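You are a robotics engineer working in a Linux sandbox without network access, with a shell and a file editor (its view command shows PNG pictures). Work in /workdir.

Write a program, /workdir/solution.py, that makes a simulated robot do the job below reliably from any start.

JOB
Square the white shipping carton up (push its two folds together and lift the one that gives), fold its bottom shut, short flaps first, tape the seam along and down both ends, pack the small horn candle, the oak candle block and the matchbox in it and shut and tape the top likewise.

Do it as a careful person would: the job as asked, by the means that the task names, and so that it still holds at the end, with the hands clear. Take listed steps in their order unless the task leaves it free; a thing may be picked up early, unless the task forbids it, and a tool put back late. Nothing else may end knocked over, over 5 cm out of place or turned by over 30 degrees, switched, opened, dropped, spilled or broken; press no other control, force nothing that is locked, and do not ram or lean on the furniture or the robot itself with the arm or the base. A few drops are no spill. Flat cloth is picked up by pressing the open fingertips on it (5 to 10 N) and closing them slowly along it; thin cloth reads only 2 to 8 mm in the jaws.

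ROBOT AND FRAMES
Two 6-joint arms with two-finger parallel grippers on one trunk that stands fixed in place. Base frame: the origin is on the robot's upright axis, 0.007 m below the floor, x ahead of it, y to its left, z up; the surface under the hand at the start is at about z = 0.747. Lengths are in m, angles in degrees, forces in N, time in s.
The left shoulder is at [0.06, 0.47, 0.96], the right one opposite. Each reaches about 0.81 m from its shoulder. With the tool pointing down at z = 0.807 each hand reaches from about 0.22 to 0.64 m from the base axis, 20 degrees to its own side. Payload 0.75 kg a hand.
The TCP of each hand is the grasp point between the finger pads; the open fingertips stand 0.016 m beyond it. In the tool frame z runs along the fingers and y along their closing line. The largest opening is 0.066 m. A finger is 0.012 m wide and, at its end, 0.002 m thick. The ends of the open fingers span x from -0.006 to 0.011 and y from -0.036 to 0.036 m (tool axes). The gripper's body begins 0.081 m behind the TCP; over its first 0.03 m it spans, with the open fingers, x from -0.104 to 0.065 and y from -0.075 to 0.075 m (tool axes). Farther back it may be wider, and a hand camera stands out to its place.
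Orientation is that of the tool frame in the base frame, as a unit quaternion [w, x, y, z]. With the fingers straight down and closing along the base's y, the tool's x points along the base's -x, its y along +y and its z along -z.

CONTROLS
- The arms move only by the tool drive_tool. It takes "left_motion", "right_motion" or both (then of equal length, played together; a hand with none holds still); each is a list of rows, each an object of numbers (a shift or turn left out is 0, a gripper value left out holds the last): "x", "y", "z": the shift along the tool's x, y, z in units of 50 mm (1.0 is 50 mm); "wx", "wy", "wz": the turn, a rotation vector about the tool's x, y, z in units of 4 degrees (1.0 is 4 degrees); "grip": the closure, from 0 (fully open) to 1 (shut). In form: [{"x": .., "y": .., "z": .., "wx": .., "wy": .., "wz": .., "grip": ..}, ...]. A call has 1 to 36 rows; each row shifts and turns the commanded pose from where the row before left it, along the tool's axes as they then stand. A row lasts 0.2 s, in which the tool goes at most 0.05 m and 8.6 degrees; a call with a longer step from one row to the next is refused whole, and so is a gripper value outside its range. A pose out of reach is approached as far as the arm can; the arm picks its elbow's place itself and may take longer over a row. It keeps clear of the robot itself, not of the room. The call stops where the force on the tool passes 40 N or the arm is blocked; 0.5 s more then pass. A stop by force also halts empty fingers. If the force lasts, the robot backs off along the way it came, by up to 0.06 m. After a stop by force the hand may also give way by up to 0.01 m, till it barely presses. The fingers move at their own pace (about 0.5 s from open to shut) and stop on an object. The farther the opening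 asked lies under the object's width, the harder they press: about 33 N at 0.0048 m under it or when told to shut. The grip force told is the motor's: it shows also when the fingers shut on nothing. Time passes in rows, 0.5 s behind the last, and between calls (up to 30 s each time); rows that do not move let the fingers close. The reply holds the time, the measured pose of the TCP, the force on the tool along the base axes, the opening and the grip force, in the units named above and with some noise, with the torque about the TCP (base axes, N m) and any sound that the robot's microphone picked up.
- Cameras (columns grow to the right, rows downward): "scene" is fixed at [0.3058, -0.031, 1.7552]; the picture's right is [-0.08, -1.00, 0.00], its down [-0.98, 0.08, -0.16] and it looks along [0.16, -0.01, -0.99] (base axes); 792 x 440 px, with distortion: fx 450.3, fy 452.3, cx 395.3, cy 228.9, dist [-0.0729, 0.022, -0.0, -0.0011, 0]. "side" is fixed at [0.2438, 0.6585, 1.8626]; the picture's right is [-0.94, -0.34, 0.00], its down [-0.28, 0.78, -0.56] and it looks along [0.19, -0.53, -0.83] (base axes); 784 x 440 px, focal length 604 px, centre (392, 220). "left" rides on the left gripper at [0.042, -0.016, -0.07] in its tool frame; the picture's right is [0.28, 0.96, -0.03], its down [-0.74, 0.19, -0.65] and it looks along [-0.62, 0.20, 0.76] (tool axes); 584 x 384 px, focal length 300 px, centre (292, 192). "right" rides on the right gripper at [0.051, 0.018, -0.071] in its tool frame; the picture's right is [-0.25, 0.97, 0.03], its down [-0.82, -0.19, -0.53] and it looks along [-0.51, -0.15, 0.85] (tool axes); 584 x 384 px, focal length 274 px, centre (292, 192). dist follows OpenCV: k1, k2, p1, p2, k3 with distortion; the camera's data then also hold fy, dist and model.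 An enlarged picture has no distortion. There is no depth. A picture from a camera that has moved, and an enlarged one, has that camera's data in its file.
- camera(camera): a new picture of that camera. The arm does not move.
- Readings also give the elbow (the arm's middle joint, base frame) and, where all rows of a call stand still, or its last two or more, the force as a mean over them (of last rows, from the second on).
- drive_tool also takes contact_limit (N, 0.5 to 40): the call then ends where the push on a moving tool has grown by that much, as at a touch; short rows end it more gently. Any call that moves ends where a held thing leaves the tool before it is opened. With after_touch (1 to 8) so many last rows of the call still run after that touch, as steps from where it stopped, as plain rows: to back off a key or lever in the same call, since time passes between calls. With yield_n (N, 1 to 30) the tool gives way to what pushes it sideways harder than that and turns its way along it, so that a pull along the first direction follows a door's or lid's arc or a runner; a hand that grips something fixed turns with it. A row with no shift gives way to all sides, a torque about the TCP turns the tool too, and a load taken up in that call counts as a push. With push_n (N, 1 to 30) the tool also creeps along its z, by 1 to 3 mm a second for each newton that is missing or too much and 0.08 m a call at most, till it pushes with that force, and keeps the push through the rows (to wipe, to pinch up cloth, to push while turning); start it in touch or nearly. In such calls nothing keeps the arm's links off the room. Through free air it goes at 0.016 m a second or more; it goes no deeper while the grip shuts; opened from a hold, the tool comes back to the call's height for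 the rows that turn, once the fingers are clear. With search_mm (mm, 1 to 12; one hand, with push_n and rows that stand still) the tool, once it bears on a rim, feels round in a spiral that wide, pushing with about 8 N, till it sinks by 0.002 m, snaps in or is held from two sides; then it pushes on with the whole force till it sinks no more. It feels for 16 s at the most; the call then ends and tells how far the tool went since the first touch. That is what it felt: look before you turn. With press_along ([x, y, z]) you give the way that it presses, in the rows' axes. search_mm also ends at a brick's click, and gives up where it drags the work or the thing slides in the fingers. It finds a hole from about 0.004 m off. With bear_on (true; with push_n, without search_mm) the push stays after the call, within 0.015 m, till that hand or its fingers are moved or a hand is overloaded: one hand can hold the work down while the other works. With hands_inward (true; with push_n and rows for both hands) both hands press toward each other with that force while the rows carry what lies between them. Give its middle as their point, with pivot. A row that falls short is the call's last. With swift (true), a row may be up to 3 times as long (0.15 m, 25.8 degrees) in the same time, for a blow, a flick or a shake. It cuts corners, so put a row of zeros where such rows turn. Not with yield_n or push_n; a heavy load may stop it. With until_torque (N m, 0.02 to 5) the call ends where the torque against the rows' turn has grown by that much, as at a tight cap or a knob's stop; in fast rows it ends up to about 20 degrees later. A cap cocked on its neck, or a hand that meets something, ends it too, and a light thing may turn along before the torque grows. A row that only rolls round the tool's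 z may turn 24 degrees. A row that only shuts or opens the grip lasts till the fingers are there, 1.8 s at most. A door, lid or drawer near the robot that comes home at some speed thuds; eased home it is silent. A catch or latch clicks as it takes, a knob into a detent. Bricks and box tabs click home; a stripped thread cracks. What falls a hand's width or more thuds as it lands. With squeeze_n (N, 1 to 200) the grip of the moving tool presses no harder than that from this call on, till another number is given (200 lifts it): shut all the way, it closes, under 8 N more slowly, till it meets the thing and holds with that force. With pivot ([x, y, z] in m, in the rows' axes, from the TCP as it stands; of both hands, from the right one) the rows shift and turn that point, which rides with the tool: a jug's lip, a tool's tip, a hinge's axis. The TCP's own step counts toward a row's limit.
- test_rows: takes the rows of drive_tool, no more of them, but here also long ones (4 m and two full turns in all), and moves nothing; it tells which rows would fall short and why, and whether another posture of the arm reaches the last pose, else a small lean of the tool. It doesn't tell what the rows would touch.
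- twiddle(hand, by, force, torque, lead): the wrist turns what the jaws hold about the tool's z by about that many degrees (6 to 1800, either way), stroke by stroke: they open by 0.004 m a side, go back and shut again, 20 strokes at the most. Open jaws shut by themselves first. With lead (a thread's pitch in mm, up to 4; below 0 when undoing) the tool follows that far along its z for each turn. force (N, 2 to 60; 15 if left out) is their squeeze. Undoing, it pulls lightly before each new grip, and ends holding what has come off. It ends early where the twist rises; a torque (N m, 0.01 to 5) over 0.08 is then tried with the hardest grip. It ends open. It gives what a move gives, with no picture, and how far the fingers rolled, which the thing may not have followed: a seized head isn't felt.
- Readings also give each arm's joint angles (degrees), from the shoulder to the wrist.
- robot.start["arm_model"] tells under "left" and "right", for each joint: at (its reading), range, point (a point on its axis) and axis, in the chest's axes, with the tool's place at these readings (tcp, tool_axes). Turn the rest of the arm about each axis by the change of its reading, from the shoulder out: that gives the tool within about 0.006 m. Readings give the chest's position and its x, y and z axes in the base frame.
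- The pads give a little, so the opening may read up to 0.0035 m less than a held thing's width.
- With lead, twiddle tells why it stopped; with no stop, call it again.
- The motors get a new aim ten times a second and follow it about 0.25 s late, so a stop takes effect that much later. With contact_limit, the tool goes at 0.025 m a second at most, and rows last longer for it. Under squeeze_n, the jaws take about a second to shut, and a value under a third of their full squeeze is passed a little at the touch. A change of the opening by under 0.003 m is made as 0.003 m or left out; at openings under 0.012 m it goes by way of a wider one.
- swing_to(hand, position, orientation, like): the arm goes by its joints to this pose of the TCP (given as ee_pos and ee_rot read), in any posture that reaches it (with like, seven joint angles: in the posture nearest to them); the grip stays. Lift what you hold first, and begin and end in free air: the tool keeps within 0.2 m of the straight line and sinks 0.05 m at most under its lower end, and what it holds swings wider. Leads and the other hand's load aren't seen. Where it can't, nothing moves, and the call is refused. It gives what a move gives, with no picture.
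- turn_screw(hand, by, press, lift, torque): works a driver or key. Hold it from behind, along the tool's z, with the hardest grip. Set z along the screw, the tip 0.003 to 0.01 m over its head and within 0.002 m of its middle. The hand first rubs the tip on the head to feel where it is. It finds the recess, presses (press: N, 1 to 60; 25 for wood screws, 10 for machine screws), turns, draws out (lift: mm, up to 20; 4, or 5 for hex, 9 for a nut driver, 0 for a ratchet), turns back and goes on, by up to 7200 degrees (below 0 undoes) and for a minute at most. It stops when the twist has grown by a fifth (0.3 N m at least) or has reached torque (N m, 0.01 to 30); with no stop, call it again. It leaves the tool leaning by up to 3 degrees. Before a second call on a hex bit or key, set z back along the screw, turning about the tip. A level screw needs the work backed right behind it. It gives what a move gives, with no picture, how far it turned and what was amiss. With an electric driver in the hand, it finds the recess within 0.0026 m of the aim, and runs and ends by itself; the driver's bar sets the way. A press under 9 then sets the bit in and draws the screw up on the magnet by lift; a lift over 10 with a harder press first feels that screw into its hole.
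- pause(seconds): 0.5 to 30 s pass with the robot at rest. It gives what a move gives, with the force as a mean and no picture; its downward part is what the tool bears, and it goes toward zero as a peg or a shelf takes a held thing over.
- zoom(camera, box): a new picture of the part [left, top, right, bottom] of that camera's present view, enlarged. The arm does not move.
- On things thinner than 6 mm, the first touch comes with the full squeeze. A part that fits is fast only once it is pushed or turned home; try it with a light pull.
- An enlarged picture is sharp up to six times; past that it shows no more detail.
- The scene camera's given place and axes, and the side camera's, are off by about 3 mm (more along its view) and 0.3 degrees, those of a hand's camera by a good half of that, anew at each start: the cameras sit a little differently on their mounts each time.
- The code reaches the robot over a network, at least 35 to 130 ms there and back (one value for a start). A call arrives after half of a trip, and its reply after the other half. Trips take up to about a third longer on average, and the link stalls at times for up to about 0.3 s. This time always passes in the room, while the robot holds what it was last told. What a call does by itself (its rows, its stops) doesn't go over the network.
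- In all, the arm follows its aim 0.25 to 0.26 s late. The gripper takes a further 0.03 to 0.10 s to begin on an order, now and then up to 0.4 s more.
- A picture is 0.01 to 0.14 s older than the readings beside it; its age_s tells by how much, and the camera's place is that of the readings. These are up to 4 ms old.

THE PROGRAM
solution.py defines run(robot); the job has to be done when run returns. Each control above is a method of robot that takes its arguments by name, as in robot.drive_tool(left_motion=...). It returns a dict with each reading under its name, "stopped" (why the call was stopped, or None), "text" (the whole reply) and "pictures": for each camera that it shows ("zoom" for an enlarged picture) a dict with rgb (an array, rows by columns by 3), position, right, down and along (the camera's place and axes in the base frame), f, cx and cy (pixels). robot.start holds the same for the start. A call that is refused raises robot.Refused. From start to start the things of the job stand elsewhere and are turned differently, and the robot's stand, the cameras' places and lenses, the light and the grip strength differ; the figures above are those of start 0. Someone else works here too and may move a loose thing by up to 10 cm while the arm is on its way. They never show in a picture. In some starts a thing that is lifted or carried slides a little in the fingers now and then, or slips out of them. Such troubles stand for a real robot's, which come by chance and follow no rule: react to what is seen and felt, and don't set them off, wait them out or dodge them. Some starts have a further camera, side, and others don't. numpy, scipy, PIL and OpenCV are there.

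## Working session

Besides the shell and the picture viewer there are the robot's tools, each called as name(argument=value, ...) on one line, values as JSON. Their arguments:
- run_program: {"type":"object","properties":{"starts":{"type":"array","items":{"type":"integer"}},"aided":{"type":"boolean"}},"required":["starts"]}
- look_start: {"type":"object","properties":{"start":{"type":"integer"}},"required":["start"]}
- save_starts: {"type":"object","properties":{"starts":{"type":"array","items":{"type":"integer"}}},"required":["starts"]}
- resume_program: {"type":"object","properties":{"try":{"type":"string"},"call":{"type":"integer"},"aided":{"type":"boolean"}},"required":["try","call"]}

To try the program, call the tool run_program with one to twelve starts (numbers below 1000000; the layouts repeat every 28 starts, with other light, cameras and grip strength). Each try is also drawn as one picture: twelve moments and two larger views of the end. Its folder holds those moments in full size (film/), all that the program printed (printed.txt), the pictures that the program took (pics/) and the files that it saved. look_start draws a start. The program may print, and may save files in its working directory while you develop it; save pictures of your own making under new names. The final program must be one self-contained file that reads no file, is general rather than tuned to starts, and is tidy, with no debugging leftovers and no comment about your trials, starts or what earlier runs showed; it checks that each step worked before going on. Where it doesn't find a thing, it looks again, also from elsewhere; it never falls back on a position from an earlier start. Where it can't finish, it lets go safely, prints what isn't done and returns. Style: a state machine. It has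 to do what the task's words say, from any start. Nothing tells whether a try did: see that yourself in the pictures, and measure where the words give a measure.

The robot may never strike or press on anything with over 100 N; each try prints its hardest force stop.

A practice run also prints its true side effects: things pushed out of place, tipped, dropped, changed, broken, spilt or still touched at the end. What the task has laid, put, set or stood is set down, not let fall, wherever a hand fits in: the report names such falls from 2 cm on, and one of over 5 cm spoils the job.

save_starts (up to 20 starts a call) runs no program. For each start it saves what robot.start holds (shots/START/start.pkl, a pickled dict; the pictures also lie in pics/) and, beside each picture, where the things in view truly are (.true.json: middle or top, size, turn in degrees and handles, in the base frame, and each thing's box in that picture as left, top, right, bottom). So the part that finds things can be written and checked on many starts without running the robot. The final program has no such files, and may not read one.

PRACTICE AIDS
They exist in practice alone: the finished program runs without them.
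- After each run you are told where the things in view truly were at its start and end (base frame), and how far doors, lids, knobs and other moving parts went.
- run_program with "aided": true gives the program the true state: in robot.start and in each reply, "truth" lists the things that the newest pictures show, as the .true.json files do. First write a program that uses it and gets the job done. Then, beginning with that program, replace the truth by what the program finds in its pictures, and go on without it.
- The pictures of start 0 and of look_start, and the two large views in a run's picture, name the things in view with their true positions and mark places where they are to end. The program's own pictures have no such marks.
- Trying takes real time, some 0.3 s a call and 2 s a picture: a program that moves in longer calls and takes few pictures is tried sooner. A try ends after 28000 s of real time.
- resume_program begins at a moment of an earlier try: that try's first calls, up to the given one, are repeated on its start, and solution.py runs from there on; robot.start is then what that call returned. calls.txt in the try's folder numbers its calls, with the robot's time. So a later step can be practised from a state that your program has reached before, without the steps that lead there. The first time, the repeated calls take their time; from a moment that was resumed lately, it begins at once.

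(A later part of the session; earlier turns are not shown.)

```bash
cd /workdir && sed -n 331,620p src/60_job.py
```

```text
        self.pinch(*runs)
        self.move(part(runs, 3))
        self.leave(0.03, *runs)
        self.see_carton(goal)

    # -- flaps

    def upper_folds(self, walls):
        return self.carton.folds[self.carton.upper, list(walls)]

    def fold_short(self):
        """Pushes both short flaps far in and holds them there, so that they spring back to level."""
        self.bring(CROSSWISE)

        def run(arm):
            flap = self.carton.facing(-Y * arm.sign, SHORT)
            away = flap.crease * np.sign(flap.crease[0])

            def way(angle, push=0, up=0.0):
                lean, radius = np.interp(angle, (-20, 60, 90), (50, 22, 8)), np.interp(angle, (30, 90), (0.055, 0.035))
                R = frame(-Z * cos(lean) - flap.out * sin(lean) + away * sin(np.interp(angle, (60, 90), (0, 8))), x=-away)
                normal = flap.normal(angle)
                return placed(flap.point(radius, angle) + normal * 0.004 + Z * up, R, 0, -normal * push)

            return ([way(min(flap.angle, 70) - 18, up=0.04), way(min(flap.angle, 85) - 15), way(flap.angle)]
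                    + [way(angle, np.interp(angle, (30, 90), (4, 7))) for angle in np.linspace(flap.angle + 10, 145, 8)]
                    + [way(120), way(100), way(70), way(70, up=0.09)])

        runs = self.approach(lambda: {arm: run(arm) for arm in self.arms})
        self.descend(part(runs, 0, -4), 0.05)
        self.wait(20)
        self.move(part(runs, -4), 0.07)
        self.see_carton(self.carton.folded(SHORT, 88))
        return self.judge()

    def folding_run(self, arm, aside):
        flap = self.carton.facing(-Y * arm.sign, LONG)
        toward = turn(Z, aside) @ -flap.out

        def way(angle, push=0, back=0.0, up=0.0):
            normal = flap.normal(angle)
            point = flap.point(0.06, angle) - self.carton.lengthwise(X) * 0.02 + normal * 0.003 - toward * back + Z * up
            return placed(point, leaning(toward, np.interp(angle, (-20, 10), (70, 60))), 0, -normal * push, HEEL)

        return ([way(flap.angle, 0, 0.04, 0.05), way(flap.angle, 0, 0.02, 0.005), way(flap.angle)]
                + [way(angle, 5) for angle in np.linspace(flap.angle + 5, 90, 8)] + [way(90, 10)]
                + [way(70), way(50), way(35), way(35, 0, 0.03, 0.03)])

    def fold_long(self):
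        """Folds both long flaps shut and holds them, so that they spring back only part of the way."""
        self.bring(ASLANT)
        runs = self.approach(lambda *asides: {arm: self.folding_run(arm, aside) for arm, aside in zip(self.arms, asides)},
                             (28, 38), (-20, 20))
        self.descend(part(runs, 0, -4), 0.04)
        self.wait(15)
        self.move(part(runs, -4), 0.07)
        self.see_carton(self.carton.folded(LONG, 53))
        return self.judge()

    def flare(self):
        """Bends the top flaps outward, to make room for the hand."""
        for walls, station in ((LONG, None), (SHORT, CROSSWISE)):
            if self.upper_folds(walls).max() < -12:
                continue
            if station:
                self.bring(station)

            def run(arm, nearer, lean):
                flap = self.carton.facing(-Y * arm.sign, walls)
                away = flap.crease * np.sign(flap.crease[0])

                def way(angle, tilt, opening=0.0, radius=0.052):
                    return placed(flap.point(radius, angle) - away * nearer, turn(flap.crease, tilt) @ leaning(away, lean),
                                  opening, at=PAD)

                first = way(flap.angle, -12, 0.05, 0.07)
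                return ([backed(first, 0.065), backed(first, 0.035), first, way(min(flap.angle, 5), -12, 0.05)]
                        + [way(angle, angle) for angle in (-12, -30, -45, -35, -22)])

            runs = self.approach(lambda *option: {arm: run(arm, *option) for arm in self.arms},
                                 (0, 0.03, 0.06) if walls is LONG else (0, 0.025), (0, 12, 24))
            self.descend(part(runs, 0, 4))
            self.pinch(*self.arms)
            self.move(part(runs, 4, -2))
            self.wait(4)
            self.move(part(runs, -2))
            self.leave(0.025, *self.arms)
            self.see_carton(self.carton.folded(walls, -21))
            return self.flare
        self.bring(CROSSWISE)
        return self.pack

    def turning_runs(self, pitch, dip, x, yaw):
        """The right hand sways the carton aside on its flaps, and the left pinches the long one that juts out.

        It rolls the carton over, sets its far end down and lets it swivel in the jaws till it stands.
        """
        carton = self.carton
        u = carton.lengthwise(X)
        a = cross(Z, u)
        edge = level(carton.facing(a, LONG, TOP).point(0.055)) - u * 0.088 - a * 0.004 + Z * (self.table + 0.018)
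        R = leaning(u, 90 - pitch)
        press = placed(carton.lid + a * 0.05, leaning(a, 20), 0.06, -Z * 18, HEEL)
        swayed = press._replace(p=press.p - a * 0.028 - Z * 0.004, force=press.force - a * 3)
        run = [placed(edge - u * back + Z * up, R, 0.018, u * push)
               for back, up, push in ((0.05, 0.07, 0), (0.04, 0.012, 0), (0.036, 0, 0), (0.036, 0, 0), (0, 0, 2))]
        middle = R.T @ (level(carton.centre) + Z * (self.table + 0.09) - edge) + TIP
        run.append(placed(edge + Z * 0.05, R, 0))
        place = vec(x, -0.04, 0)
        for t in np.linspace(0.125, 1, 8):
            R = leaning(heading(bearing(u) * (1 - t) + yaw * t), 90 - pitch * (1 - t)) @ turn(Z, -180 * t)
            run.append(placed(level(carton.centre) * (1 - t) + place * t + Z * (self.table + 0.17 + 0.08 * t * (1 - t)), R, 0, at=middle))
        u, a = heading(yaw), heading(yaw + 90)
        foot = place + Z * self.table - a * 0.077 + u * 0.114
        run += [placed(foot + turn(a, pitch * (1 - t)) @ (Z * 0.163 - u * 0.202), leaning(u, 90 - dip * t) @ turn(Z, 180), 0)
                for t in np.linspace(0, 1, 5)]
        return {self.right: [backed(press, 0, Z * 0.06), backed(press, 0, Z * 0.015), press, swayed, swayed], self.left: run}

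    def turn_over(self):
        left, right = self.arms
        runs = self.approach(self.turning_runs, (30, 36, 42, 47), (28, 20), (0.42, 0.44), (-20, -12))
        self.descend(part(runs, 0, 5), 0.03)
        self.pinch(left)
        self.move({right: [right.shifted(), backed(right.way, 0.06, Z * 0.03)], left: left.shifted()})
        self.retire(right)
        self.move({left: runs[left][5]}, 0.06)
        self.move({left: runs[left][6:-5]}, spin=25)
        self.move({left: runs[left][-5:]}, 0.05)
        self.pinch(left)
        u, carton = unit(level(left.way.R[:, 2])), self.carton
        centre = left.point() + u * 0.088 + cross(Z, u) * 0.077
        goal = carton.moved(turn(carton.R[:, 0], 180), carton.centre).stood(*centre[:2], bearing(u))
        self.carton, left.busy = goal, True

        def steadying(farther, end, lean):
            way = placed(goal.facing(-Y, LONG).point(0.05, 0) + u * farther, leaning(u * end, lean * -end), 0.05, at=PAD)
            return {right: [backed(way, 0.09), backed(way, 0.05), way], left: [left.way] * 3}

        runs = {right: self.easiest(steadying, (0.06, 0.03), (1, -1), (0, -12, 12, -24))[right]}
        self.reach(runs)
        self.descend(runs)
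        self.jaws(0, right, squeeze_n=200)
        self.jaws(0.014, left)
        self.move({left: [left.shifted(Z * 0.025 - u * 0.03), left.shifted(Z * 0.08 - u * 0.04)]}, 0.06)
        left.busy = False
        self.leave(0.03, right)
        self.see_carton(goal)
        return self.judge()

    # -- packing

    def packing_run(self, kind):
        grip = self.left.grip
        along, across, roll = BERTHS[kind]
        u = self.carton.lengthwise(-Y)
        lean = np.degrees(np.arccos(-grip.R[2, 2]))
        floor = level(self.carton.centre) + Z * (self.table + 0.008)
        berth = placed(floor + u * along + cross(Z, u) * across + Z * abs(sin(roll)) * grip.width / 2,
                       turn(u, roll) @ leaning(u, lean), at=grip.centre)
        aside = -u * (along + 0.03)
        return {self.left: [backed(berth, 0, Z * 0.19 + aside), backed(berth, 0, Z * 0.08 + aside * 0.35), berth,
                            backed(berth, 0, turn(u, roll) @ Z * 0.04 - u * 0.01), backed(berth, 0, Z * 0.19 + aside)]}

    def pack(self):
        arm = self.left
        for kind in GOODS:
            if kind in self.packed:
                continue
            self.pick(arm, kind, kind.turns, GRASP_LEANS)
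            self.see_carton()
            runs = self.packing_run(kind)
            self.reach(runs)
            self.descend(part(runs, 0, 3), 0.05)
            self.check_grip(arm)
            self.release(arm)
            self.packed.append(kind)
            del self.things[kind]
            self.move(part(runs, 3), 0.08)
            return self.pack
        self.see_carton()
        return self.fold_short

    # -- taping

    def rolling(self, x, z, tilt, force=ZERO):
        """The way point with the roller so many mm beyond and above the lid's middle, and the gun so tilted."""
        u, grip = self.carton.lengthwise(X), self.right.grip
        gun = frame(cross(u, Z), x=-Z * cos(tilt) - u * sin(tilt))
        return placed(self.carton.lid + (u * x + Z * z) / 1000, gun @ grip.R.T, 0, force, grip.at(Gun.roller + Z * 29))

    def stroke(self, via, start, end):
        """The roller comes by way of `via`, is pressed on, rolls from start to end and is lifted."""
        side = 0 if start[1] > 0 else np.sign(start[0])
        force = -6.8 * side * self.carton.lengthwise(X) if side else -14 * Z
        off = vec(13 * side, 0 if side else 12, 0)
        return [self.rolling(*via), self.rolling(*start + off), self.rolling(*start), self.rolling(*start, force),
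                self.rolling(*end, force), self.rolling(*end + off)]

    def outward_run(self, steep, tilt):
        """Up the far wall and along the far part of the seam. Tilted so, the gun does not pry the jaws open."""
        depth = 46 if self.taped else 55
        return {self.right: self.stroke((150, 60, steep - 12), (126, -depth, steep), (126, -8, steep))
                + self.stroke((132, 24, steep - 10), (103, 12, tilt + 4), (35, 12, tilt))}

    def homeward_run(self, steep, tilt, depth):
        """Along the rest of the seam, down the near wall, and off over the blade."""
        return {self.right: self.stroke((50, 32, tilt), (55, 12, tilt), (-106, 12, tilt))
                + self.stroke((-132, 24, steep + 20), (-126, -8, steep), (-126, -depth, steep))
                + [self.rolling(-165, 0, -50), self.rolling(-160, 70, -45), self.rolling(-120, 110, -45)]}

    def pressing_run(self, along, across, opening, aside, lean):
        """The left hand holds the lid down."""
        u = self.carton.lengthwise(X)
        way = placed(self.carton.lid + u * along + cross(Z, u) * across, leaning(heading(bearing(u) - aside), lean), opening, at=HEEL)
        return {self.left: [backed(way, 0, Z * 0.08), backed(way, 0, Z * 0.035),
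                            backed(way, 0, Z * 0.015)._replace(force=-Z * 12), way._replace(force=-Z * 20)]}

    def lay(self, run):
        """Rolls two strokes, each again and harder till the tape is heard to come off the roll."""
        arm = self.right
        for stroke in (run[:6], run[6:12]):
            self.move({arm: stroke[:2]}, 0.08)
            self.settle(arm)
            for harder in 0.85 + 0.15 * self.attempts[self.attempt(self.tape)] + vec(0, 0.25, 0.5):
                self.move({arm: [way._replace(force=way.force * harder) for way in stroke[1:]]}, 0.04)
                if 'rip' in self.heard:
                    break

    def tape(self):
        """Lays one strip over the carton from the far wall to the near one."""
        left, right = self.arms
        self.pick(right, Gun, (0, 5, -5, 10, -10), [Gun.lean])
        outward = self.choose(self.outward_run, [(48, 44, 40, 35, 28), (0, -6, 6, 12)])[1]
        self.reach({right: [self.rolling(70, 100, 25)] + self.outward_run(*outward)[right]})
        self.see_gun(right)
        self.descend(self.approach(self.pressing_run, [-0.04], [0], [OPEN], (12, 22, 0, 30), (42, 34, 50)), 0.04)
        left.busy = True
        ajar, self.carton = self.carton, self.carton.folded(range(4), 90)
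        self.lay(self.outward_run(*outward)[right])

        self.move({left: [left.shifted(), left.shifted(Z * 0.025), left.shifted(Z * 0.04 - self.carton.lengthwise(X) * 0.03)]}, 0.05)
        runs = self.easiest(self.pressing_run, [-0.02], [0.056], [0.03], (90, 78, 66, 55), (55, 65))
        self.reach(runs)
        self.move(runs, 0.06)
        run = self.easiest(self.homeward_run, (-74, -70, -66, -62, -56), (-14, -20, -26, -32), (58, 48))[right]
        self.wring(right, run)
        self.lay(run)
        self.move({right: run[12:]}, 0.08)

        self.move({left: [left.shifted(), backed(left.way, 0.05, Z * 0.04)]})
        left.busy = False
        self.put_back(right)
        if self.see_tape():
            self.taped.append(self.carton.upper)
        else:
            self.see_carton(self.carton, ajar)
        return self.judge()

    def finish(self):
        for arm in self.arms:
            self.retire(arm)
        print('The carton is packed, shut and taped.')

    def give_up(self):
        with suppress(Trouble):
            self.let_go()
        for arm in self.arms:
            with suppress(Trouble):
                self.retire(arm)
        steps = ([('shutting and taping the bottom', BOTTOM in self.taped)]
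                 + [('packing the ' + kind.name, kind in self.packed) for kind in GOODS]
                 + [('shutting and taping the top', TOP in self.taped)])
        print('Not done:', ', '.join(step for step, done in steps if not done) or 'taking the hands clear')


def run(robot):
    job = Job(robot)
    state = job.take_stock
    while state:
        job.attempts[job.attempt(state)] += 1
        if job.attempts[job.attempt(state)] > ATTEMPTS.get(state.__name__, 4):
            state = job.give_up
        try:
            state = state()
        except (Trouble, robot.Refused) as trouble:
            print('%s: %s' % (state.__name__, trouble))
            state = job.recover if state != job.give_up else None
```

```bash
cd /workdir && cat src/50_watch.py src/55_hands.py
```

```text
# ---------------------------------------------------------------- looking

class Watch(Body):
    """Takes pictures and keeps track of where things are."""

    def __init__(self, robot):
        super().__init__(robot)
        self.stands = {name: Stand() for name in robot.start['pictures'] if name in ('scene', 'side')}
        carriers = dict(self.stands, left=self.left, right=self.right)
        self.survey = [View(picture, carriers[name], self.arms) for name, picture in robot.start['pictures'].items()]
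        self.mounts = {view.carrier: view.mount for view in self.survey}
        self.ground, self.sighting = None, []
        self.things, self.lost = {}, {}   # by their kinds: where things lie, and where they left a hand

    def hand_views(self, *arms):
        self.wait(0.5)
        return [View(self.take(self.robot.camera(camera=arm.name))['pictures'][arm.name], arm, self.arms)
                for arm in arms]

    def room_views(self, target=None, radius=0.2):
        """Pictures from the fixed cameras, enlarged round the target if there is one."""
        views = []
        for name, stand in self.stands.items():
            if target is None:
                views.append(View(self.take(self.robot.camera(camera=name))['pictures'][name], stand, self.arms))
                continue
            whole = next(view for view in self.survey if view.carrier is stand)
            size = vec(*whole.rgb.shape[1::-1])
            half = size * min(0.5, radius * whole.focal[1] / norm(target - whole.place()) / size[1])
            middle = whole.project(target)
            if np.all(np.abs(middle - size / 2) < size / 2):
                middle = np.clip(middle, half, size - half)
                reply = self.take(self.robot.zoom(camera=name, box=np.r_[middle - half, middle + half].astype(int).tolist()))
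                views.append(View(reply['pictures']['zoom'], stand, self.arms))
        return views

    def viewpoints(self, arm, target, distance, lean, spare=0.0):
        """The free postures from which the arm's camera sees the target past its fingers, the best first."""
        position, axes = self.mounts[arm]
        gaze = unit(axes[:, 2] - 0.22 * axes[:, 1])
        options = itertools.product((0, 0.08, 0.16, 0.24), (0, -17, 17, 32), range(-165, 180, 15))
        for farther, steeper, aside in sorted(options, key=lambda o: o[0] / 0.08 + abs(o[1]) / 25 + abs(o[2]) / 150):
            R = leaning(heading(bearing(target - arm.shoulder) + aside), lean + steeper)
            easy, path = arm.plan([Way(target - R @ (position + gaze * (distance + farther)), R)])
            if easy > 0 and path[0][4] > 0 and self.slack(arm, path[0]).min() > spare:
                yield path[0]

    def tour(self, arm, target, count, distance=0.28):
        """So many pictures of the target, from poses as different as they can be."""
        postures = np.array(list(itertools.islice(self.viewpoints(arm, target, distance, 0, 0.025), count ** 2 * 2)))
        if not len(postures):
            return []
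        weights = vec(2, 2, 2, 1.5, 1.5, 0.7)
        chosen = [int(np.argmin(np.linalg.norm(postures - np.median(postures, axis=0), axis=1)))]
        while len(chosen) < min(count, len(postures)):
            chosen.append(int(cdist(postures * weights, postures[chosen] * weights).min(axis=1).argmax()))
        views = []
        while chosen:
            nearest = min(chosen, key=lambda i: np.abs(postures[i] - arm.q).max())
            chosen.remove(nearest)
            self.travel(arm, postures[nearest], OPEN)
            views += self.hand_views(arm)
        return views

    def look_at(self, target, distance, lean):
        """Pictures of the target from the fixed cameras and from each free hand."""
        arms = []
        for arm in sorted(self.arms, key=lambda arm: norm(arm.way.p - target)):
            posture = None if arm.busy else next(self.viewpoints(arm, target, distance, lean), None)
            if posture is not None:
                self.travel(arm, posture, OPEN)
                arms.append(arm)
        return self.hand_views(*arms) + self.room_views(target)

    def look_round(self):
        """Finds the flat carton, and by it the table's height and the errors of arms and cameras."""
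        middle = find_flat(self.survey, self.table)[0].centre
        self.survey += self.tour(self.left, vec(0.48, 0.6, self.table), 2, 0.36)
        self.survey += self.tour(self.right, middle, 6)
        self.survey += self.tour(self.right, middle - Y * 0.28, 2, 0.33)
        self.survey += self.room_views()
        self.survey += self.tour(self.left, middle + Y * 0.3 + X * 0.03, 3)
        self.survey += self.tour(self.left, middle + Y * 0.08, 5)
        flats = find_flat(self.survey, self.table)
        found = calibrate(self.survey, max(flats, key=lambda flat: calibrate(self.survey, flat).support))
        if found.support < 0.4:
            raise Trouble('the flat carton is not to be seen')
        self.carton, self.table = found.shape, found.shape.centre[2] - FLAT_HEIGHT
        self.ground = Ground(self.survey, self.table, self.carton)
        for arm in self.arms:
            arm.way = Way(*arm.true_pose(arm.q))

    def clutter(self, but=None):
        """Balls that fill the loose things on the table."""
        return np.vstack([vec(9, 9, 9, 0), self.ground.heaps]
                         + [thing.balls for kind, thing in self.things.items() if kind is not but])

    def seek(self, views, kind, region):
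        """Searches a region of the plan, beside the carton and the other things."""
        points = PLAN[region] + Z * (self.table + 0.006)
        region[region] = ((box_distance(points, self.carton.boxes) > 0.006)
                          & (cdist(points[:, :2], self.clutter(kind)[:, :2]).min(axis=1) > 0.03))
        return search(views, kind, self.table, region)

    def find(self, kind, near=None):
        """Finds a thing anywhere on the table, or near where it was, from more and more sides."""
        if near is None:
            views, region = list(self.survey), self.ground.room > (-0.04 if kind is Gun else 0.005)
        else:
            views, region = self.look_at(near, 0.3, 0), np.linalg.norm(PLAN - level(near), axis=2) < 0.17
        for count in (2, 3, 0):
            found = self.seek(views, kind, region)
            if found.support > kind.sure * (1 if count else 0.75):
                self.things[kind] = found.shape
                return
            target = found.shape.centre if near is None else near
            views += self.tour(self.left if target[1] > 0 else self.right, target, count, 0.25)
        raise Trouble('the %s is not to be seen' % kind.name)

    def see_thing(self, kind, arm):
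        """Tells from close by whether a thing still lies about where it was."""
        thing = self.things[kind]
        views = self.hand_views(arm) + self.room_views(thing.box.centre, 0.16)
        found = best_fit(fit_thing(views, thing.nudged([*thing.R @ step, 0, 0]), 0.004)
                         for step in (ZERO, X * 0.012, -X * 0.012, Y * 0.008, -Y * 0.008))
        seen = found.support > 0.5 and found.count >= 8
        if seen:
            self.things[kind] = found.shape
        return seen

    def see_gun(self, arm):
        """Finds how the gun sits in the jaws."""
        gun = arm.grip.carried(*arm.pose())
        views = self.look_at(gun.at(Gun.roller * 0.7), 0.25, 50)

        def slid(start):
            return fit(views, lambda x: Gun(gun.centre + gun.R @ (start + x[:3]), gun.R @ exp_rot(np.radians(x[3:]))),
                       [0.006, 0.001, 0.005, 1, 4, 3], 0.006)

        found = best_fit(slid(start * 0.008) for start in (ZERO, X, -X, Z, -Z))
        if found.support > 0.38:
            arm.grip = found.shape.gripped(*arm.pose())

    def see_carton(self, *guesses):
        """Looks at the carton, if need be again from farther off, and takes the guess that turns out right."""
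        guesses = [guess.resting(self.table) for guess in guesses or [self.carton]]
        self.carton = guesses[0]
        for distance, lean, enough in ((0.36, 15, 0.45), (0.45, 0, 0.33)):
            self.sighting = self.look_at(self.carton.centre + Z * 0.015, distance, lean)
            found = self.recognise(self.sighting, guesses)
            if found.support > 0.33:
                self.carton = found.shape
            if found.support > enough:
                return
        raise Trouble('the carton is not to be seen')

    def see_tape(self):
        """Tells whether tape runs along the seam of the shut carton and down both its ends."""
        self.see_carton()
        u, lid, arm = self.carton.lengthwise(X), self.carton.lid, self.right
        tabs = [lid + u * end * (LENGTH / 2 + BOARD) - Z * 0.025 for end in (1, -1)]
        views = list(self.sighting)
        for q in self.viewpoints(arm, tabs[0], 0.22, 0):
            p, R = arm.true_pose(q)
            if unit(p + R @ self.mounts[arm][0] - tabs[0]) @ u > 0.42:
                self.travel(arm, q, OPEN)
                views += self.hand_views(arm)
                break
        return max(tape_gaps(views, middle, along, cross(Z, u)) * weight for middle, along, weight in (
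            (lid, u * 0.098, 4), (tabs[0], -Z * 0.013, 1), (tabs[1], Z * 0.013, 1))) < 0.25

    def recognise(self, views, guesses):
        """The fit of one of these guesses, or else of the carton in another place, shape or attitude."""
        elsewhere = (itertools.islice(carton_places(views, shape.resting(self.table), self.table), 5)
                     for shape in guesses + guesses[0].tumbled())
        found = []
        for shapes in itertools.chain([guesses], elsewhere):
            best = best_fit(fit_carton(views, shape, 0.02) for shape in shapes)
            found.append(refold(views, best) if best.support > 0.25 else best)
            if found[-1].support > 0.47:
                break
        return best_fit(found)

    def glance(self, *arms):
        """Makes sure from where the hands are that the carton still stands where it was."""
        views = self.hand_views(*arms) + self.room_views(self.carton.centre)
        found = fit_carton(views, self.carton, 0.008, 0.3)
        if found.support > 0.35 and np.abs(found.shape.corners() - self.carton.corners()).max() < 0.007:
            self.carton = fit_carton(views + self.sighting, found.shape, 0.002, 0.3).shape
        else:
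            self.see_carton()


# ---------------------------------------------------------------- handling

PAD = vec(0.004, 0, 0)             # where the fingers pinch a flap
HEEL = vec(0.011, 0, 0.016)        # the corner of a leaning fingertip that touches down
TOE = vec(-0.003, 0, 0.016)        # and the one that leads
GRASP_LEANS = 25, 15, 35
DRAGGING_OPTIONS = [(30, 20, 38, 45), (0, 20, -20, 40)]   # the hand's lean, and its turn from the line to its shoulder


class Hands(Watch):
    """Chooses among ways of doing a thing, and takes and puts down loose things."""

    def __init__(self, robot):
        super().__init__(robot)
        self.option, self.failures = None, Counter()   # the options in use, and how often each has failed

    def merit(self, runs, but=None):
        """How many degrees of the joints, or millimetres of room, runs of way points have to spare."""
        plans = {arm: arm.plan(run) for arm, run in runs.items()}
        worst = min(easy for easy, _ in plans.values())
        if worst < -20:
            return worst
        balls = [[arm.balls(q, way.opening) for q, way in zip(plans[arm][1], run)] for arm, run in runs.items()]
        gaps = [ball_gap(a, b) - 0.005 for a, b in zip(*balls)] if len(balls) == 2 else []
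        swept = np.vstack([b[7:] for path in balls for b in path])
        ideal = [arm.ideal_hand(q) for arm in runs for q in plans[arm][1]]
        gaps += [box_gap(np.vstack([swept] + ideal), [PLATFORM]) - 0.003, ball_gap(swept, self.clutter(but))]
        if but:
            gaps.append(box_gap(swept, self.carton.boxes))
        return min(worst, 1000 * min(gaps))

    def choose(self, build, options, but=None):
        """The merit of the first options with which build() gives easy runs, or else of the best, and the options."""
        tried = []
        for option in itertools.product(*options):
            tried.append((min(self.merit(build(*option), but), 5) - 4 * self.failures[option], option))
            if tried[-1][0] > 4:
                break
        return max(tried, key=lambda t: t[0])

    def easiest(self, build, *options):
        return build(*self.choose(build, options)[1])

    def approach(self, build, *options, kind=None):
        """Brings the hands to where the runs of build() begin and looks again from there; gives the runs."""
        for patience in (2, 1, 0, 0):
            merit, option = self.choose(build, options, kind)
            if merit < -25:
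                raise Trouble('the work is out of reach')
            self.option, runs = option, build(*option)
            self.reach(runs)

            def in_place(index):
                if not kind:
                    self.glance(*runs)
                elif not self.see_thing(kind, *runs) and patience:
                    self.find(kind, self.things[kind].centre)
                return self.arrived(build(*option), index)

            if in_place(0):
                if not kind:
                    return build(*option)
                self.hover(build(*option))
                if in_place(1):
                    return {arm: run[1:2] + run[1:] for arm, run in build(*option).items()}
        raise Trouble('the work does not stay in its place')

    def arrived(self, runs, index):
        return all(norm(run[index].p - arm.way.p) < 0.02 and angle_between(run[index].R, arm.way.R) < 12
                   for arm, run in runs.items())

    def hover(self, runs):
        """Goes exactly to the second way points of the runs."""
        self.move(part(runs, 0, 2))
        self.settle(*runs)

    def descend(self, runs, speed=0.06):
        self.hover(runs)
        self.move(part(runs, 2), speed)

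    def feel(self, runs):
        """Presses on as the first way points say; gives the runs, shifted to where the hands met the surface."""
        self.move(part(runs, 0, 1), 0.03)
        felt = {}
        for arm, run in runs.items():
            p, R, _, force, at = run[0]
            off = unit(force) * np.clip(unit(force) @ (arm.point(at) - p - R @ at), -0.015, 0.015)
            felt[arm] = [way._replace(p=way.p + off) for way in run]
        return felt

    def grasp_run(self, arm, thing, *option):
        way = thing.grasp(*option)
        return {arm: [backed(way, 0.09), backed(way, 0.04), way, backed(way, 0, Z * 0.085)]}

    def pick(self, arm, kind, *options):
        runs = self.approach(lambda *option: self.grasp_run(arm, self.things[kind], *option), *options, kind=kind)
        self.descend(part(runs, 0, 3))
        self.jaws(0, arm, squeeze_n=kind.squeeze)
        thing = self.things[kind]
        askew = wrap(bearing(arm.way.R[:, 1]) - bearing(thing.R[:, 1]) - kind.turns[0], 90)
        arm.grip, arm.busy = thing.nudged(vec(0, 0, 0, askew, 0)).gripped(*arm.way[:2]), True
        self.check_grip(arm)
        self.move({arm: arm.shifted(Z * 0.085)}, 0.06)
        self.check_grip(arm)

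    def holds(self, arm):
        return arm.grip is not None and abs(arm.width - arm.grip.width) < 0.011

    def check_grip(self, arm):
        if not self.holds(arm):
            raise Trouble('the %s is not in the jaws' % arm.grip.name)

    def release(self, arm):
        arm.grip, arm.busy = None, False
        self.jaws(min(OPEN, arm.width + 0.016), arm, squeeze_n=200)

    def laying_run(self, arm, thing):
        way = placed(thing.centre, thing.R @ arm.grip.R.T, at=arm.grip.centre)
        return {arm: [backed(way, 0, Z * 0.085), way]}

    def put(self, arm, thing):
        """Lays what the arm holds down in the pose of `thing`."""
        runs = self.laying_run(arm, thing)
        self.reach(runs)
        self.check_grip(arm)
        self.move(runs, 0.06)
        self.things[type(thing)] = thing
        self.release(arm)
        self.move({arm: [backed(arm.way, 0.03), backed(arm.way, 0.03, Z * 0.06)]})

    def put_back(self, arm):
        home = self.things[type(arm.grip)]
        poses = [home.nudged(vec(0, 0, 0, turned, 0)) for turned in (0, 5, -5, 10, -10)]
        self.put(arm, *self.choose(lambda pose: self.laying_run(arm, pose), [poses], type(home))[1])

    def dragging_run(self, arm, track, turned, opening, lean, aside):
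        """The fingertips press on a thing and slide it over the table, along a track of points."""
        toward = bearing(track[0] - arm.shoulder) + aside * arm.sign
        slid = [placed(point, leaning(heading(toward + by), lean), opening, -Z * 6, HEEL)
                for point, by in zip(track, np.linspace(0, turned, len(track)))]
        return {arm: [backed(slid[0], 0, Z * 0.085), backed(slid[0], 0, Z * 0.025), *slid,
                      backed(slid[-1], 0), backed(slid[-1], 0, Z * 0.085)]}

    def drag(self, build, *options, kind=None):
        runs = self.approach(build, *options, kind=kind)
        self.move(part(runs, 0, 2), 0.06)
        self.move(self.feel(part(runs, 2)), 0.035)

    def withdraw(self, arm):
        """Takes a hand a little way off the work, along its fingers if it can."""
        def run(back, up, lean):
            way = backed(arm.way, back, Z * up)
            return {arm: [swung(way, way.p, cross(way.p - arm.shoulder, Z), lean)]}

        if self.slack(arm, arm.q).min() < -0.005:
            self.move(self.easiest(run, (0,) if arm.grip else (0.045, 0.02, 0), (0.05,) if arm.grip else (0.025, 0.05), (0, 8, 16)), 0.06)

    def let_go(self):
        """Sets down what the hands hold and takes them off the work."""
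        for arm in self.arms:
            self.anchor(arm)
        pinching = [arm for arm in self.arms if arm.grip is None and arm.squeeze > 8 and 0.001 < arm.width < 0.007]
        if pinching:
            with suppress(Trouble):
                self.move({arm: arm.shifted(-Z * 0.09) for arm in pinching}, 0.025, contact_limit=7)
        for arm in sorted(self.arms, key=self.holds, reverse=True):
            if not self.holds(arm):
                if arm.grip:
                    self.lost[type(arm.grip)] = level(arm.point()) + Z * self.table
                with suppress(Trouble):
                    self.release(arm)
            with suppress(Trouble):
                self.withdraw(arm)
        for arm in self.arms:
            if self.holds(arm):
                self.put_back(arm)
```

```bash
cd /workdir && cat src/25_things.py && cat tools/dryall.sh && cat exp/j1.py && cat tools/ed.py
```

```text
# ---------------------------------------------------------------- the loose things

PLAIN, DARK, RED, PALE, BROWN = ZERO, vec(-1, 0.3, 0), vec(0, 1, -0.2), vec(0.7, -0.7, 0), vec(-0.5, 1, -0.4)


def ring(centre, radius, count):
    """Strokes anticlockwise round a level circle."""
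    angles = np.linspace(0, 360, 5 * count, endpoint=False).reshape(count, 5, 1)
    return centre + radius * (X * cos(angles) + Y * sin(angles))


def rectangle(half_x, half_y, height, counts):
    return strokes_round([(half_x * x, half_y * y, height) for x, y in ((-1, -1), (1, -1), (1, 1), (-1, 1))], counts * 2)


def flanks(spine, eye, count):
    """Strokes along both sides of a round body as the eye sees it; the spine's rows are (x, y, z, radius)."""
    curve = CubicSpline(np.linspace(0, 1, len(spine)), spine)
    steps = np.linspace(0.02, 0.98, 5 * count)
    points, radii = curve(steps)[:, :3], curve(steps)[:, 3:]
    side = np.cross(curve(steps, 1)[:, :3], eye - points)
    side *= radii / np.linalg.norm(side, axis=1)[:, None]
    return np.vstack([points + side, (points - side)[::-1]]).reshape(-1, 5, 3)


class Thing:
    """A loose thing. Its measures are in mm, from the spot on the table under its grasp."""

    name = ''
    symmetry = 360    # the turn after which it looks the same
    shell = None      # balls (x, y, z, radius) that fill it
    breadth = 0       # between the jaws
    fingertips = 0, 0 # how far ahead of its spot and how high they take it
    turns = (0,)      # the ways round in which a hand can take it
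    play = (10,)      # by how many degrees the open jaws may stand askew
    shy = 0           # by how many mm for each such degree they then stay back
    squeeze, weight, balance = 12, 0.5, ZERO
    size_spread = 0.06
    look_alikes = (0, 0), (0, -7), (0, 7)   # shifts along x and turns that a fit may mistake
    sure = 0.58       # the support with which it counts as seen

    def __init__(self, centre, R, size=1.0):
        self.centre, self.R, self.size = centre, R, size

    def parts(self, eye):
        """Pairs of strokes and of how their inside differs in colour; the most telling first."""
        raise NotImplementedError

    def at(self, local):
        return self.centre + local @ self.R.T * (self.size / 1000)

    @cached_property
    def ink(self):
        return np.vstack([np.tile(ink, (len(strokes), 1)) for strokes, ink in self.parts(Z * 1000)])

    @cached_property
    def balls(self):
        return np.c_[self.at(self.shell[:, :3]), self.shell[:, 3] * self.size / 1000]

    @property
    def box(self):
        low, high = (self.shell[:, :3] - self.shell[:, 3:]).min(axis=0), (self.shell[:, :3] + self.shell[:, 3:]).max(axis=0)
        return Box(self.at((low + high) / 2), self.R, (high - low - 4) * self.size / 2000)

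    @property
    def width(self):
        return self.breadth * self.size / 1000

    def outline(self, eye):
        return self.at(np.vstack([strokes for strokes, _ in self.parts((eye - self.centre) @ self.R * 1000)]))

    def visible(self, strokes, eye):
        return np.ones(len(strokes), bool)

    def grasp(self, turned, lean, roll=0):
        """The way point at which the open jaws stand round it."""
        askew = min((wrap(turned - square, 180) for square in self.turns), key=abs)
        toward, along = (heading(bearing(self.R[:, 0]) + turned - off) for off in (0, askew))
        opening = min(OPEN, self.width + 0.026)
        ahead, height = (vec(*self.fingertips) - [self.shy * max(0, abs(askew) - 8), 0]) / 1000
        return placed(self.centre + along * ahead + Z * (height + abs(sin(roll)) * (opening / 2 - 0.01)),
                      turn(toward, roll) @ leaning(toward, lean), opening)

    def carried(self, p, R):
        """From a frame with this origin and these axes into the base frame."""
        return type(self)(p + R @ self.centre, R @ self.R, self.size)

    def gripped(self, p, R):
        return self.carried(-p @ R, R.T)

    def nudged(self, x):
        """Shifted by x[:3], turned by x[3] and grown by x[4]."""
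        return type(self)(self.centre + x[:3], turn(Z, x[3]) @ self.R, self.size + x[4])


class Horn(Thing):
    name, breadth, fingertips, turns = 'horn candle', 35, (0, 7), (-8,)
    play = (20,)
    look_alikes = (0, 0), (0.014, 8), (-0.014, -8), (0.028, 16)
    shell = np.array([(42, -0.5, 22, 20), (20, -0.5, 20.5, 18.7), (0, 0.5, 18.5, 17.2), (-23.5, 5.5, 16.2, 14.8),
                      (-44, 16, 13.2, 12), (-59.3, 28.8, 10.2, 9.2), (-71.5, 44, 6.8, 6), (-80, 61, 3.5, 2.5)])

    def parts(self, eye):
        x, y, z, radius = self.shell[0]
        mouth = ring(ZERO, radius, 8) @ np.array([Y, Z, X]) + (x, y, z)
        return [(flanks(self.shell, eye, 9), DARK), (mouth[:4], PLAIN)]


class Block(Thing):
    name, symmetry, breadth, fingertips, turns = 'candle block', 90, 54, (10, 12), (0, 90, 180, 270)
    play = ()
    look_alikes = (0, 0), (0, 22), (0, 45), (0, -22)
    shell = np.array([(x, y, 22, 15) for x in (-14, 14) for y in (-14, 14)])

    def parts(self, eye):
        return [(ring(Z * 36, 18.3, 12), DARK), (rectangle(27, 27, 36, [4, 4]), PLAIN)]


class Matchbox(Thing):
    name, symmetry, breadth, fingertips, turns = 'matchbox', 180, 48, (-8, 7), (0, 180)
    play, shy = (10, 23), 0.85
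    look_alikes = (0, 0), (0, -7), (0, 7), (0.012, 0), (-0.012, 0)
    shell = np.array([(x, y, 11, 13) for x in (-27, -9, 9, 27) for y in (-13, 13)])

    def parts(self, eye):
        return [(rectangle(32, 19, 22, [5, 3]), PALE), (rectangle(37.5, 24, 22, [4, 3]), PLAIN)]


class Gun(Thing):
    """The tape gun lies on its side plate; x runs from its handle toward its roller."""

    name, breadth, fingertips, size_spread = 'tape gun', 24, (10, 11), 0.001
    squeeze, weight, balance = 200, 4.5, vec(62, 5, 29)
    lean = 38   # so taken, the handle's tail bears on the hand and the gun cannot droop
    roll, roller = vec(77, 27, 0), vec(183.5, -34, 0)
    shell = np.array([(x, 0, 29, 16) for x in range(-97, 12, 20)]
                     + [(77 + 29 * cos(a), 27 + 29 * sin(a), 29, 27) for a in range(0, 360, 45)]
                     + [(x, y, z, 13) for x, y in ((183, -34), (165, -45), (160, -15)) for z in (15, 43)]
                     + [(134, -13, 29, 25), (97, -28, 29, 20)])

    def parts(self, eye):
        side = 1 if eye[2] > 29 else -1
        face = Z * (29 + 24 * side)
        view = unit((eye - Z * 29) * (Y + Z))
        handle = flanks([(x, 0, 29, 6 + 6 * abs(view[2]) + 11 * abs(view[1])) for x in (-106, 8)], eye, 7)
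        hub, roll, roller = (ring(centre + face, radius, count)[::side, ::side] for centre, radius, count in (
            (self.roll, 37.5, 14), (self.roll, 54, 14), (self.roller, 12, 6)))
        return [(hub, RED), (handle, RED), (roll, PLAIN), (roller, DARK)]


GOODS = Horn, Block, Matchbox
cd /workdir; python3 tools/dry.py `seq 0 13` > /tmp/a.txt 2>&1 & python3 tools/dry.py `seq 14 27` > /tmp/b.txt 2>&1; wait
cat /tmp/a.txt /tmp/b.txt | sed -E 's/(align|clear) \{jump: -99\} \[[^]]*\] -?[0-9]+\]( \|)?//g' | grep -vE '^[0-9]+ [0-9]+ s *$' | cut -c1-300

AID=set(open('/workdir/exp/aid.txt').read().split())
def mm(v): return (np.asarray(v)*1e3).round().astype(int)
def cdiff(C,T): return f"d{mm(C.centre-T.centre)} r{np.degrees(log_rot(C.R@T.R.T)).round().astype(int)} c{C.corner-T.corner:.0f} f{(C.folds-T.folds)[T.upper].round().astype(int)}"
class Dev(Job):
    off=ZERO; state=''
    def say(s,*a): log(f'{s.robot.n} t{s.robot.clock:.0f}',*a)
    def true(s,guess):
        T=truecarton(s.robot,guess); return T and T.moved(np.eye(3),ZERO,s.off)
    def look_round(s):
        super().look_round(); T=s.true(s.carton)
        if T is None and 'c' in s.robot.truth: m=s.robot.moved; s.robot.moved=-1; T=s.true(s.carton); s.robot.moved=m
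        if T: s.off=s.carton.centre-T.centre
        s.say('flat',cs(s.carton),'off',mm(s.off),'table',round(s.table,4),list(s.stands))
    def recognise(s,views,guesses):
        f=super().recognise(views,guesses); T=s.true(f.shape); dump((s.state,'see',views,guesses,T,f.shape,s.table),'sights.pkl')
        if f.support<.47 or T and (norm(T.centre-f.shape.centre)>.01 or np.abs(T.folds-f.shape.folds)[T.upper].max()>15): s.say('  POOR',s.state,round(f.support,2),T and cdiff(f.shape,T))
        s.say(' see',cs(T or f.shape),f'{f.support:.2f}/{f.count}',cdiff(f.shape,T) if T else '')
        return f._replace(shape=T) if T and 'carton' in AID else f
    def hand_views(s,*a): s.hv=super().hand_views(*a); return list(s.hv)
    def room_views(s,*a): s.rv=super().room_views(*a); return list(s.rv)
    def glance(s,*arms):
        g=s.carton
        if 'carton' in AID: s.hand_views(*arms); s.room_views(g.centre)
        else: super().glance(*arms)
        T=s.true(s.carton); dump((s.state,'glance',s.hv+s.rv,[g],T,s.carton,s.table),'sights.pkl')
        if T and 'carton' in AID: s.carton=T
        if np.abs(g.corners()-s.carton.corners()).max()>.004: s.say(' glance moved',cdiff(s.carton,g),cdiff(s.carton,T) if T else '')
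    def thing_note(s,tag,kind):
        t=s.robot.truth.get(TN[kind]); a=s.things[kind]
        if t and norm(a.centre-truething(kind,t).centre-s.off)<.006 and tag!='refind': return
        s.say(' ',tag,kind.__name__,mm(a.centre),round(bearing(a.R[:,0])),tdiff(a,truething(kind,t),s.off) if t else '')
    def see_thing(s,kind,arm):
        g=s.things[kind]; ok=super().see_thing(kind,arm); dump((kind,s.hv+s.rv,g,s.things[kind],s.robot.truth.get(TN[kind]),s.off),'things.pkl')
        if s.robot.truth: s.thing_note('close',kind)
        if not ok: s.say('  unseen',kind.__name__)
        return ok
    def see_tape(s):
        ok=super().see_tape(); dump((s.sighting+s.hv,s.carton),'tapes.pkl'); s.say(' TAPED' if ok else ' NOT TAPED'); return ok
    def find(s,kind,near=None):
        super().find(kind,near)
        if s.robot.truth or near is not None: s.thing_note('find' if near is None else 'refind',kind)
    def choose(s,build,options,but=None):
        r=super().choose(build,options,but)
        import sys
        if sys._getframe(1).f_code.co_name=='approach' and r[0]<0: s.say('  tight',round(r[0]),[getattr(o,'name',o) for o in r[1]])
        return r
    def play(s,*a,**k):
        super().play(*a,**k)
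        if 'probe' in AID and s.state=='tape' and s.left.busy and s.robot.truth:
            s.robot.camera(camera='scene'); t=s.robot.truth.get(TN[Gun]); T=s.true(s.carton); P=getattr(s,'probed',None) or s.carton; s.probed=T or P
            if T and norm(level(T.centre-P.centre))>.002 or s.right.width>.0226: s.say('  probe w',s.right.width,t and s.gunerr(t),T and cdiff(T,s.carton))
        else: s.probed=None
    def feel(s,runs):
        f=super().feel(runs); o=[round(1e3*float((f[a][0].p-runs[a][0].p)@unit(runs[a][0].force)),1) for a in runs]
        if max(map(abs,o))>3.5: s.say('  felt',o)
        return f
    def see_gun(s,*a):
        g=s.right.grip; super().see_gun(*a); p,R=s.right.pose()
        t=s.robot.truth.get(TN[Gun]); dump((s.hv+s.rv,g,s.right.grip,(p,R),t,s.off,s.carton),'guns.pkl'); n=s.right.grip
        s.say(' gun seen',mm((n.centre-g.centre)@g.R),'roller',mm((n.at(Gun.roller)-g.at(Gun.roller))@g.R),t and s.gunerr(t))
    def gunerr(s,t):
        G=s.right.grip.carried(*s.right.pose())
        return [((vec(*p)+s.off-G.centre)@G.R*1e3-l).round().astype(int).tolist() for p,l in((t['centre'],(42,17,29)),(t['handles'][0],(-53,0,29)))]
    def swing(s,arm,q):
        ok=super().swing(arm,q)
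        if not ok: s.say('  swing refused')
        return ok
def run(robot):
    rec=Rec(robot); name='take_stock'
    if robot.start.get('clock',0)>0:
        job,name=next((j,n) for f in sorted(glob.glob('/workdir/runs/*_start'+os.getcwd().split('start')[-1]+'/state_*.pkl'),key=lambda f:(abs(float(f.split('_')[-1][:-4])-robot.start['clock']))) for j,n in loadall(f)); job.robot=rec
        job.wait(.5)
        for a in job.arms: job.anchor(a)
        for k,v in dict(option=None,failures=Counter(),lost={},cleared=False).items(): job.__dict__.setdefault(k,v)
        for x in AID:
            if x.startswith('x_'):
                try: exec(open(f'/workdir/exp/{x[2:]}.py').read(),dict(globals(),job=job,rec=rec))
                except Exception: log(traceback.format_exc()[-700:])
                return
    else: job=Dev(rec)
    state=getattr(job,name); fails=0
    while state:
        job.attempts[job.attempt(state)]+=1
        if job.attempts[job.attempt(state)]>ATTEMPTS.get(state.__name__,4): state=job.give_up
        name=job.state=state.__name__
        if 'stop_'+name in AID: break
        job.say(name)
        if name!='take_stock':
            keep=job.survey; job.survey=[v for v in keep[:4]]; dump((job,name),f'state_{rec.n}_{name}_{rec.clock}.pkl'); job.survey=keep
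        try: state=state()
        except Trouble as e:
            job.say('TROUBLE',str(e)[:150],[f.name for f in traceback.extract_tb(e.__traceback__)][2:]); fails+=1
            if fails>7 or 'once' in AID: break
            state=job.recover
        except Exception: log(traceback.format_exc()[-700:]); break
    job.say('END')
import re
def sub(f,a,b,n=1):
    p='/workdir/'+f; s=open(p).read()
    assert s.count(a)>=1,(f,a[:60]); assert n==0 or s.count(a)==n,(f,a[:60],s.count(a))
    open(p,'w').write(s.replace(a,b))
def between(f,a,b,new):
    p='/workdir/'+f; s=open(p).read(); assert s.count(a)==1,(f,a,s.count(a)); i=s.index(a); j=s.index(b,i+1) if b else len(s)
    open(p,'w').write(s[:i]+new+s[j:])
H,M,C,T,V,B,W,N,J=['src/'+x+'.py' for x in('00_head','10_motion','20_carton','25_things','30_vision','40_body','50_watch','55_hands','60_job')]
```

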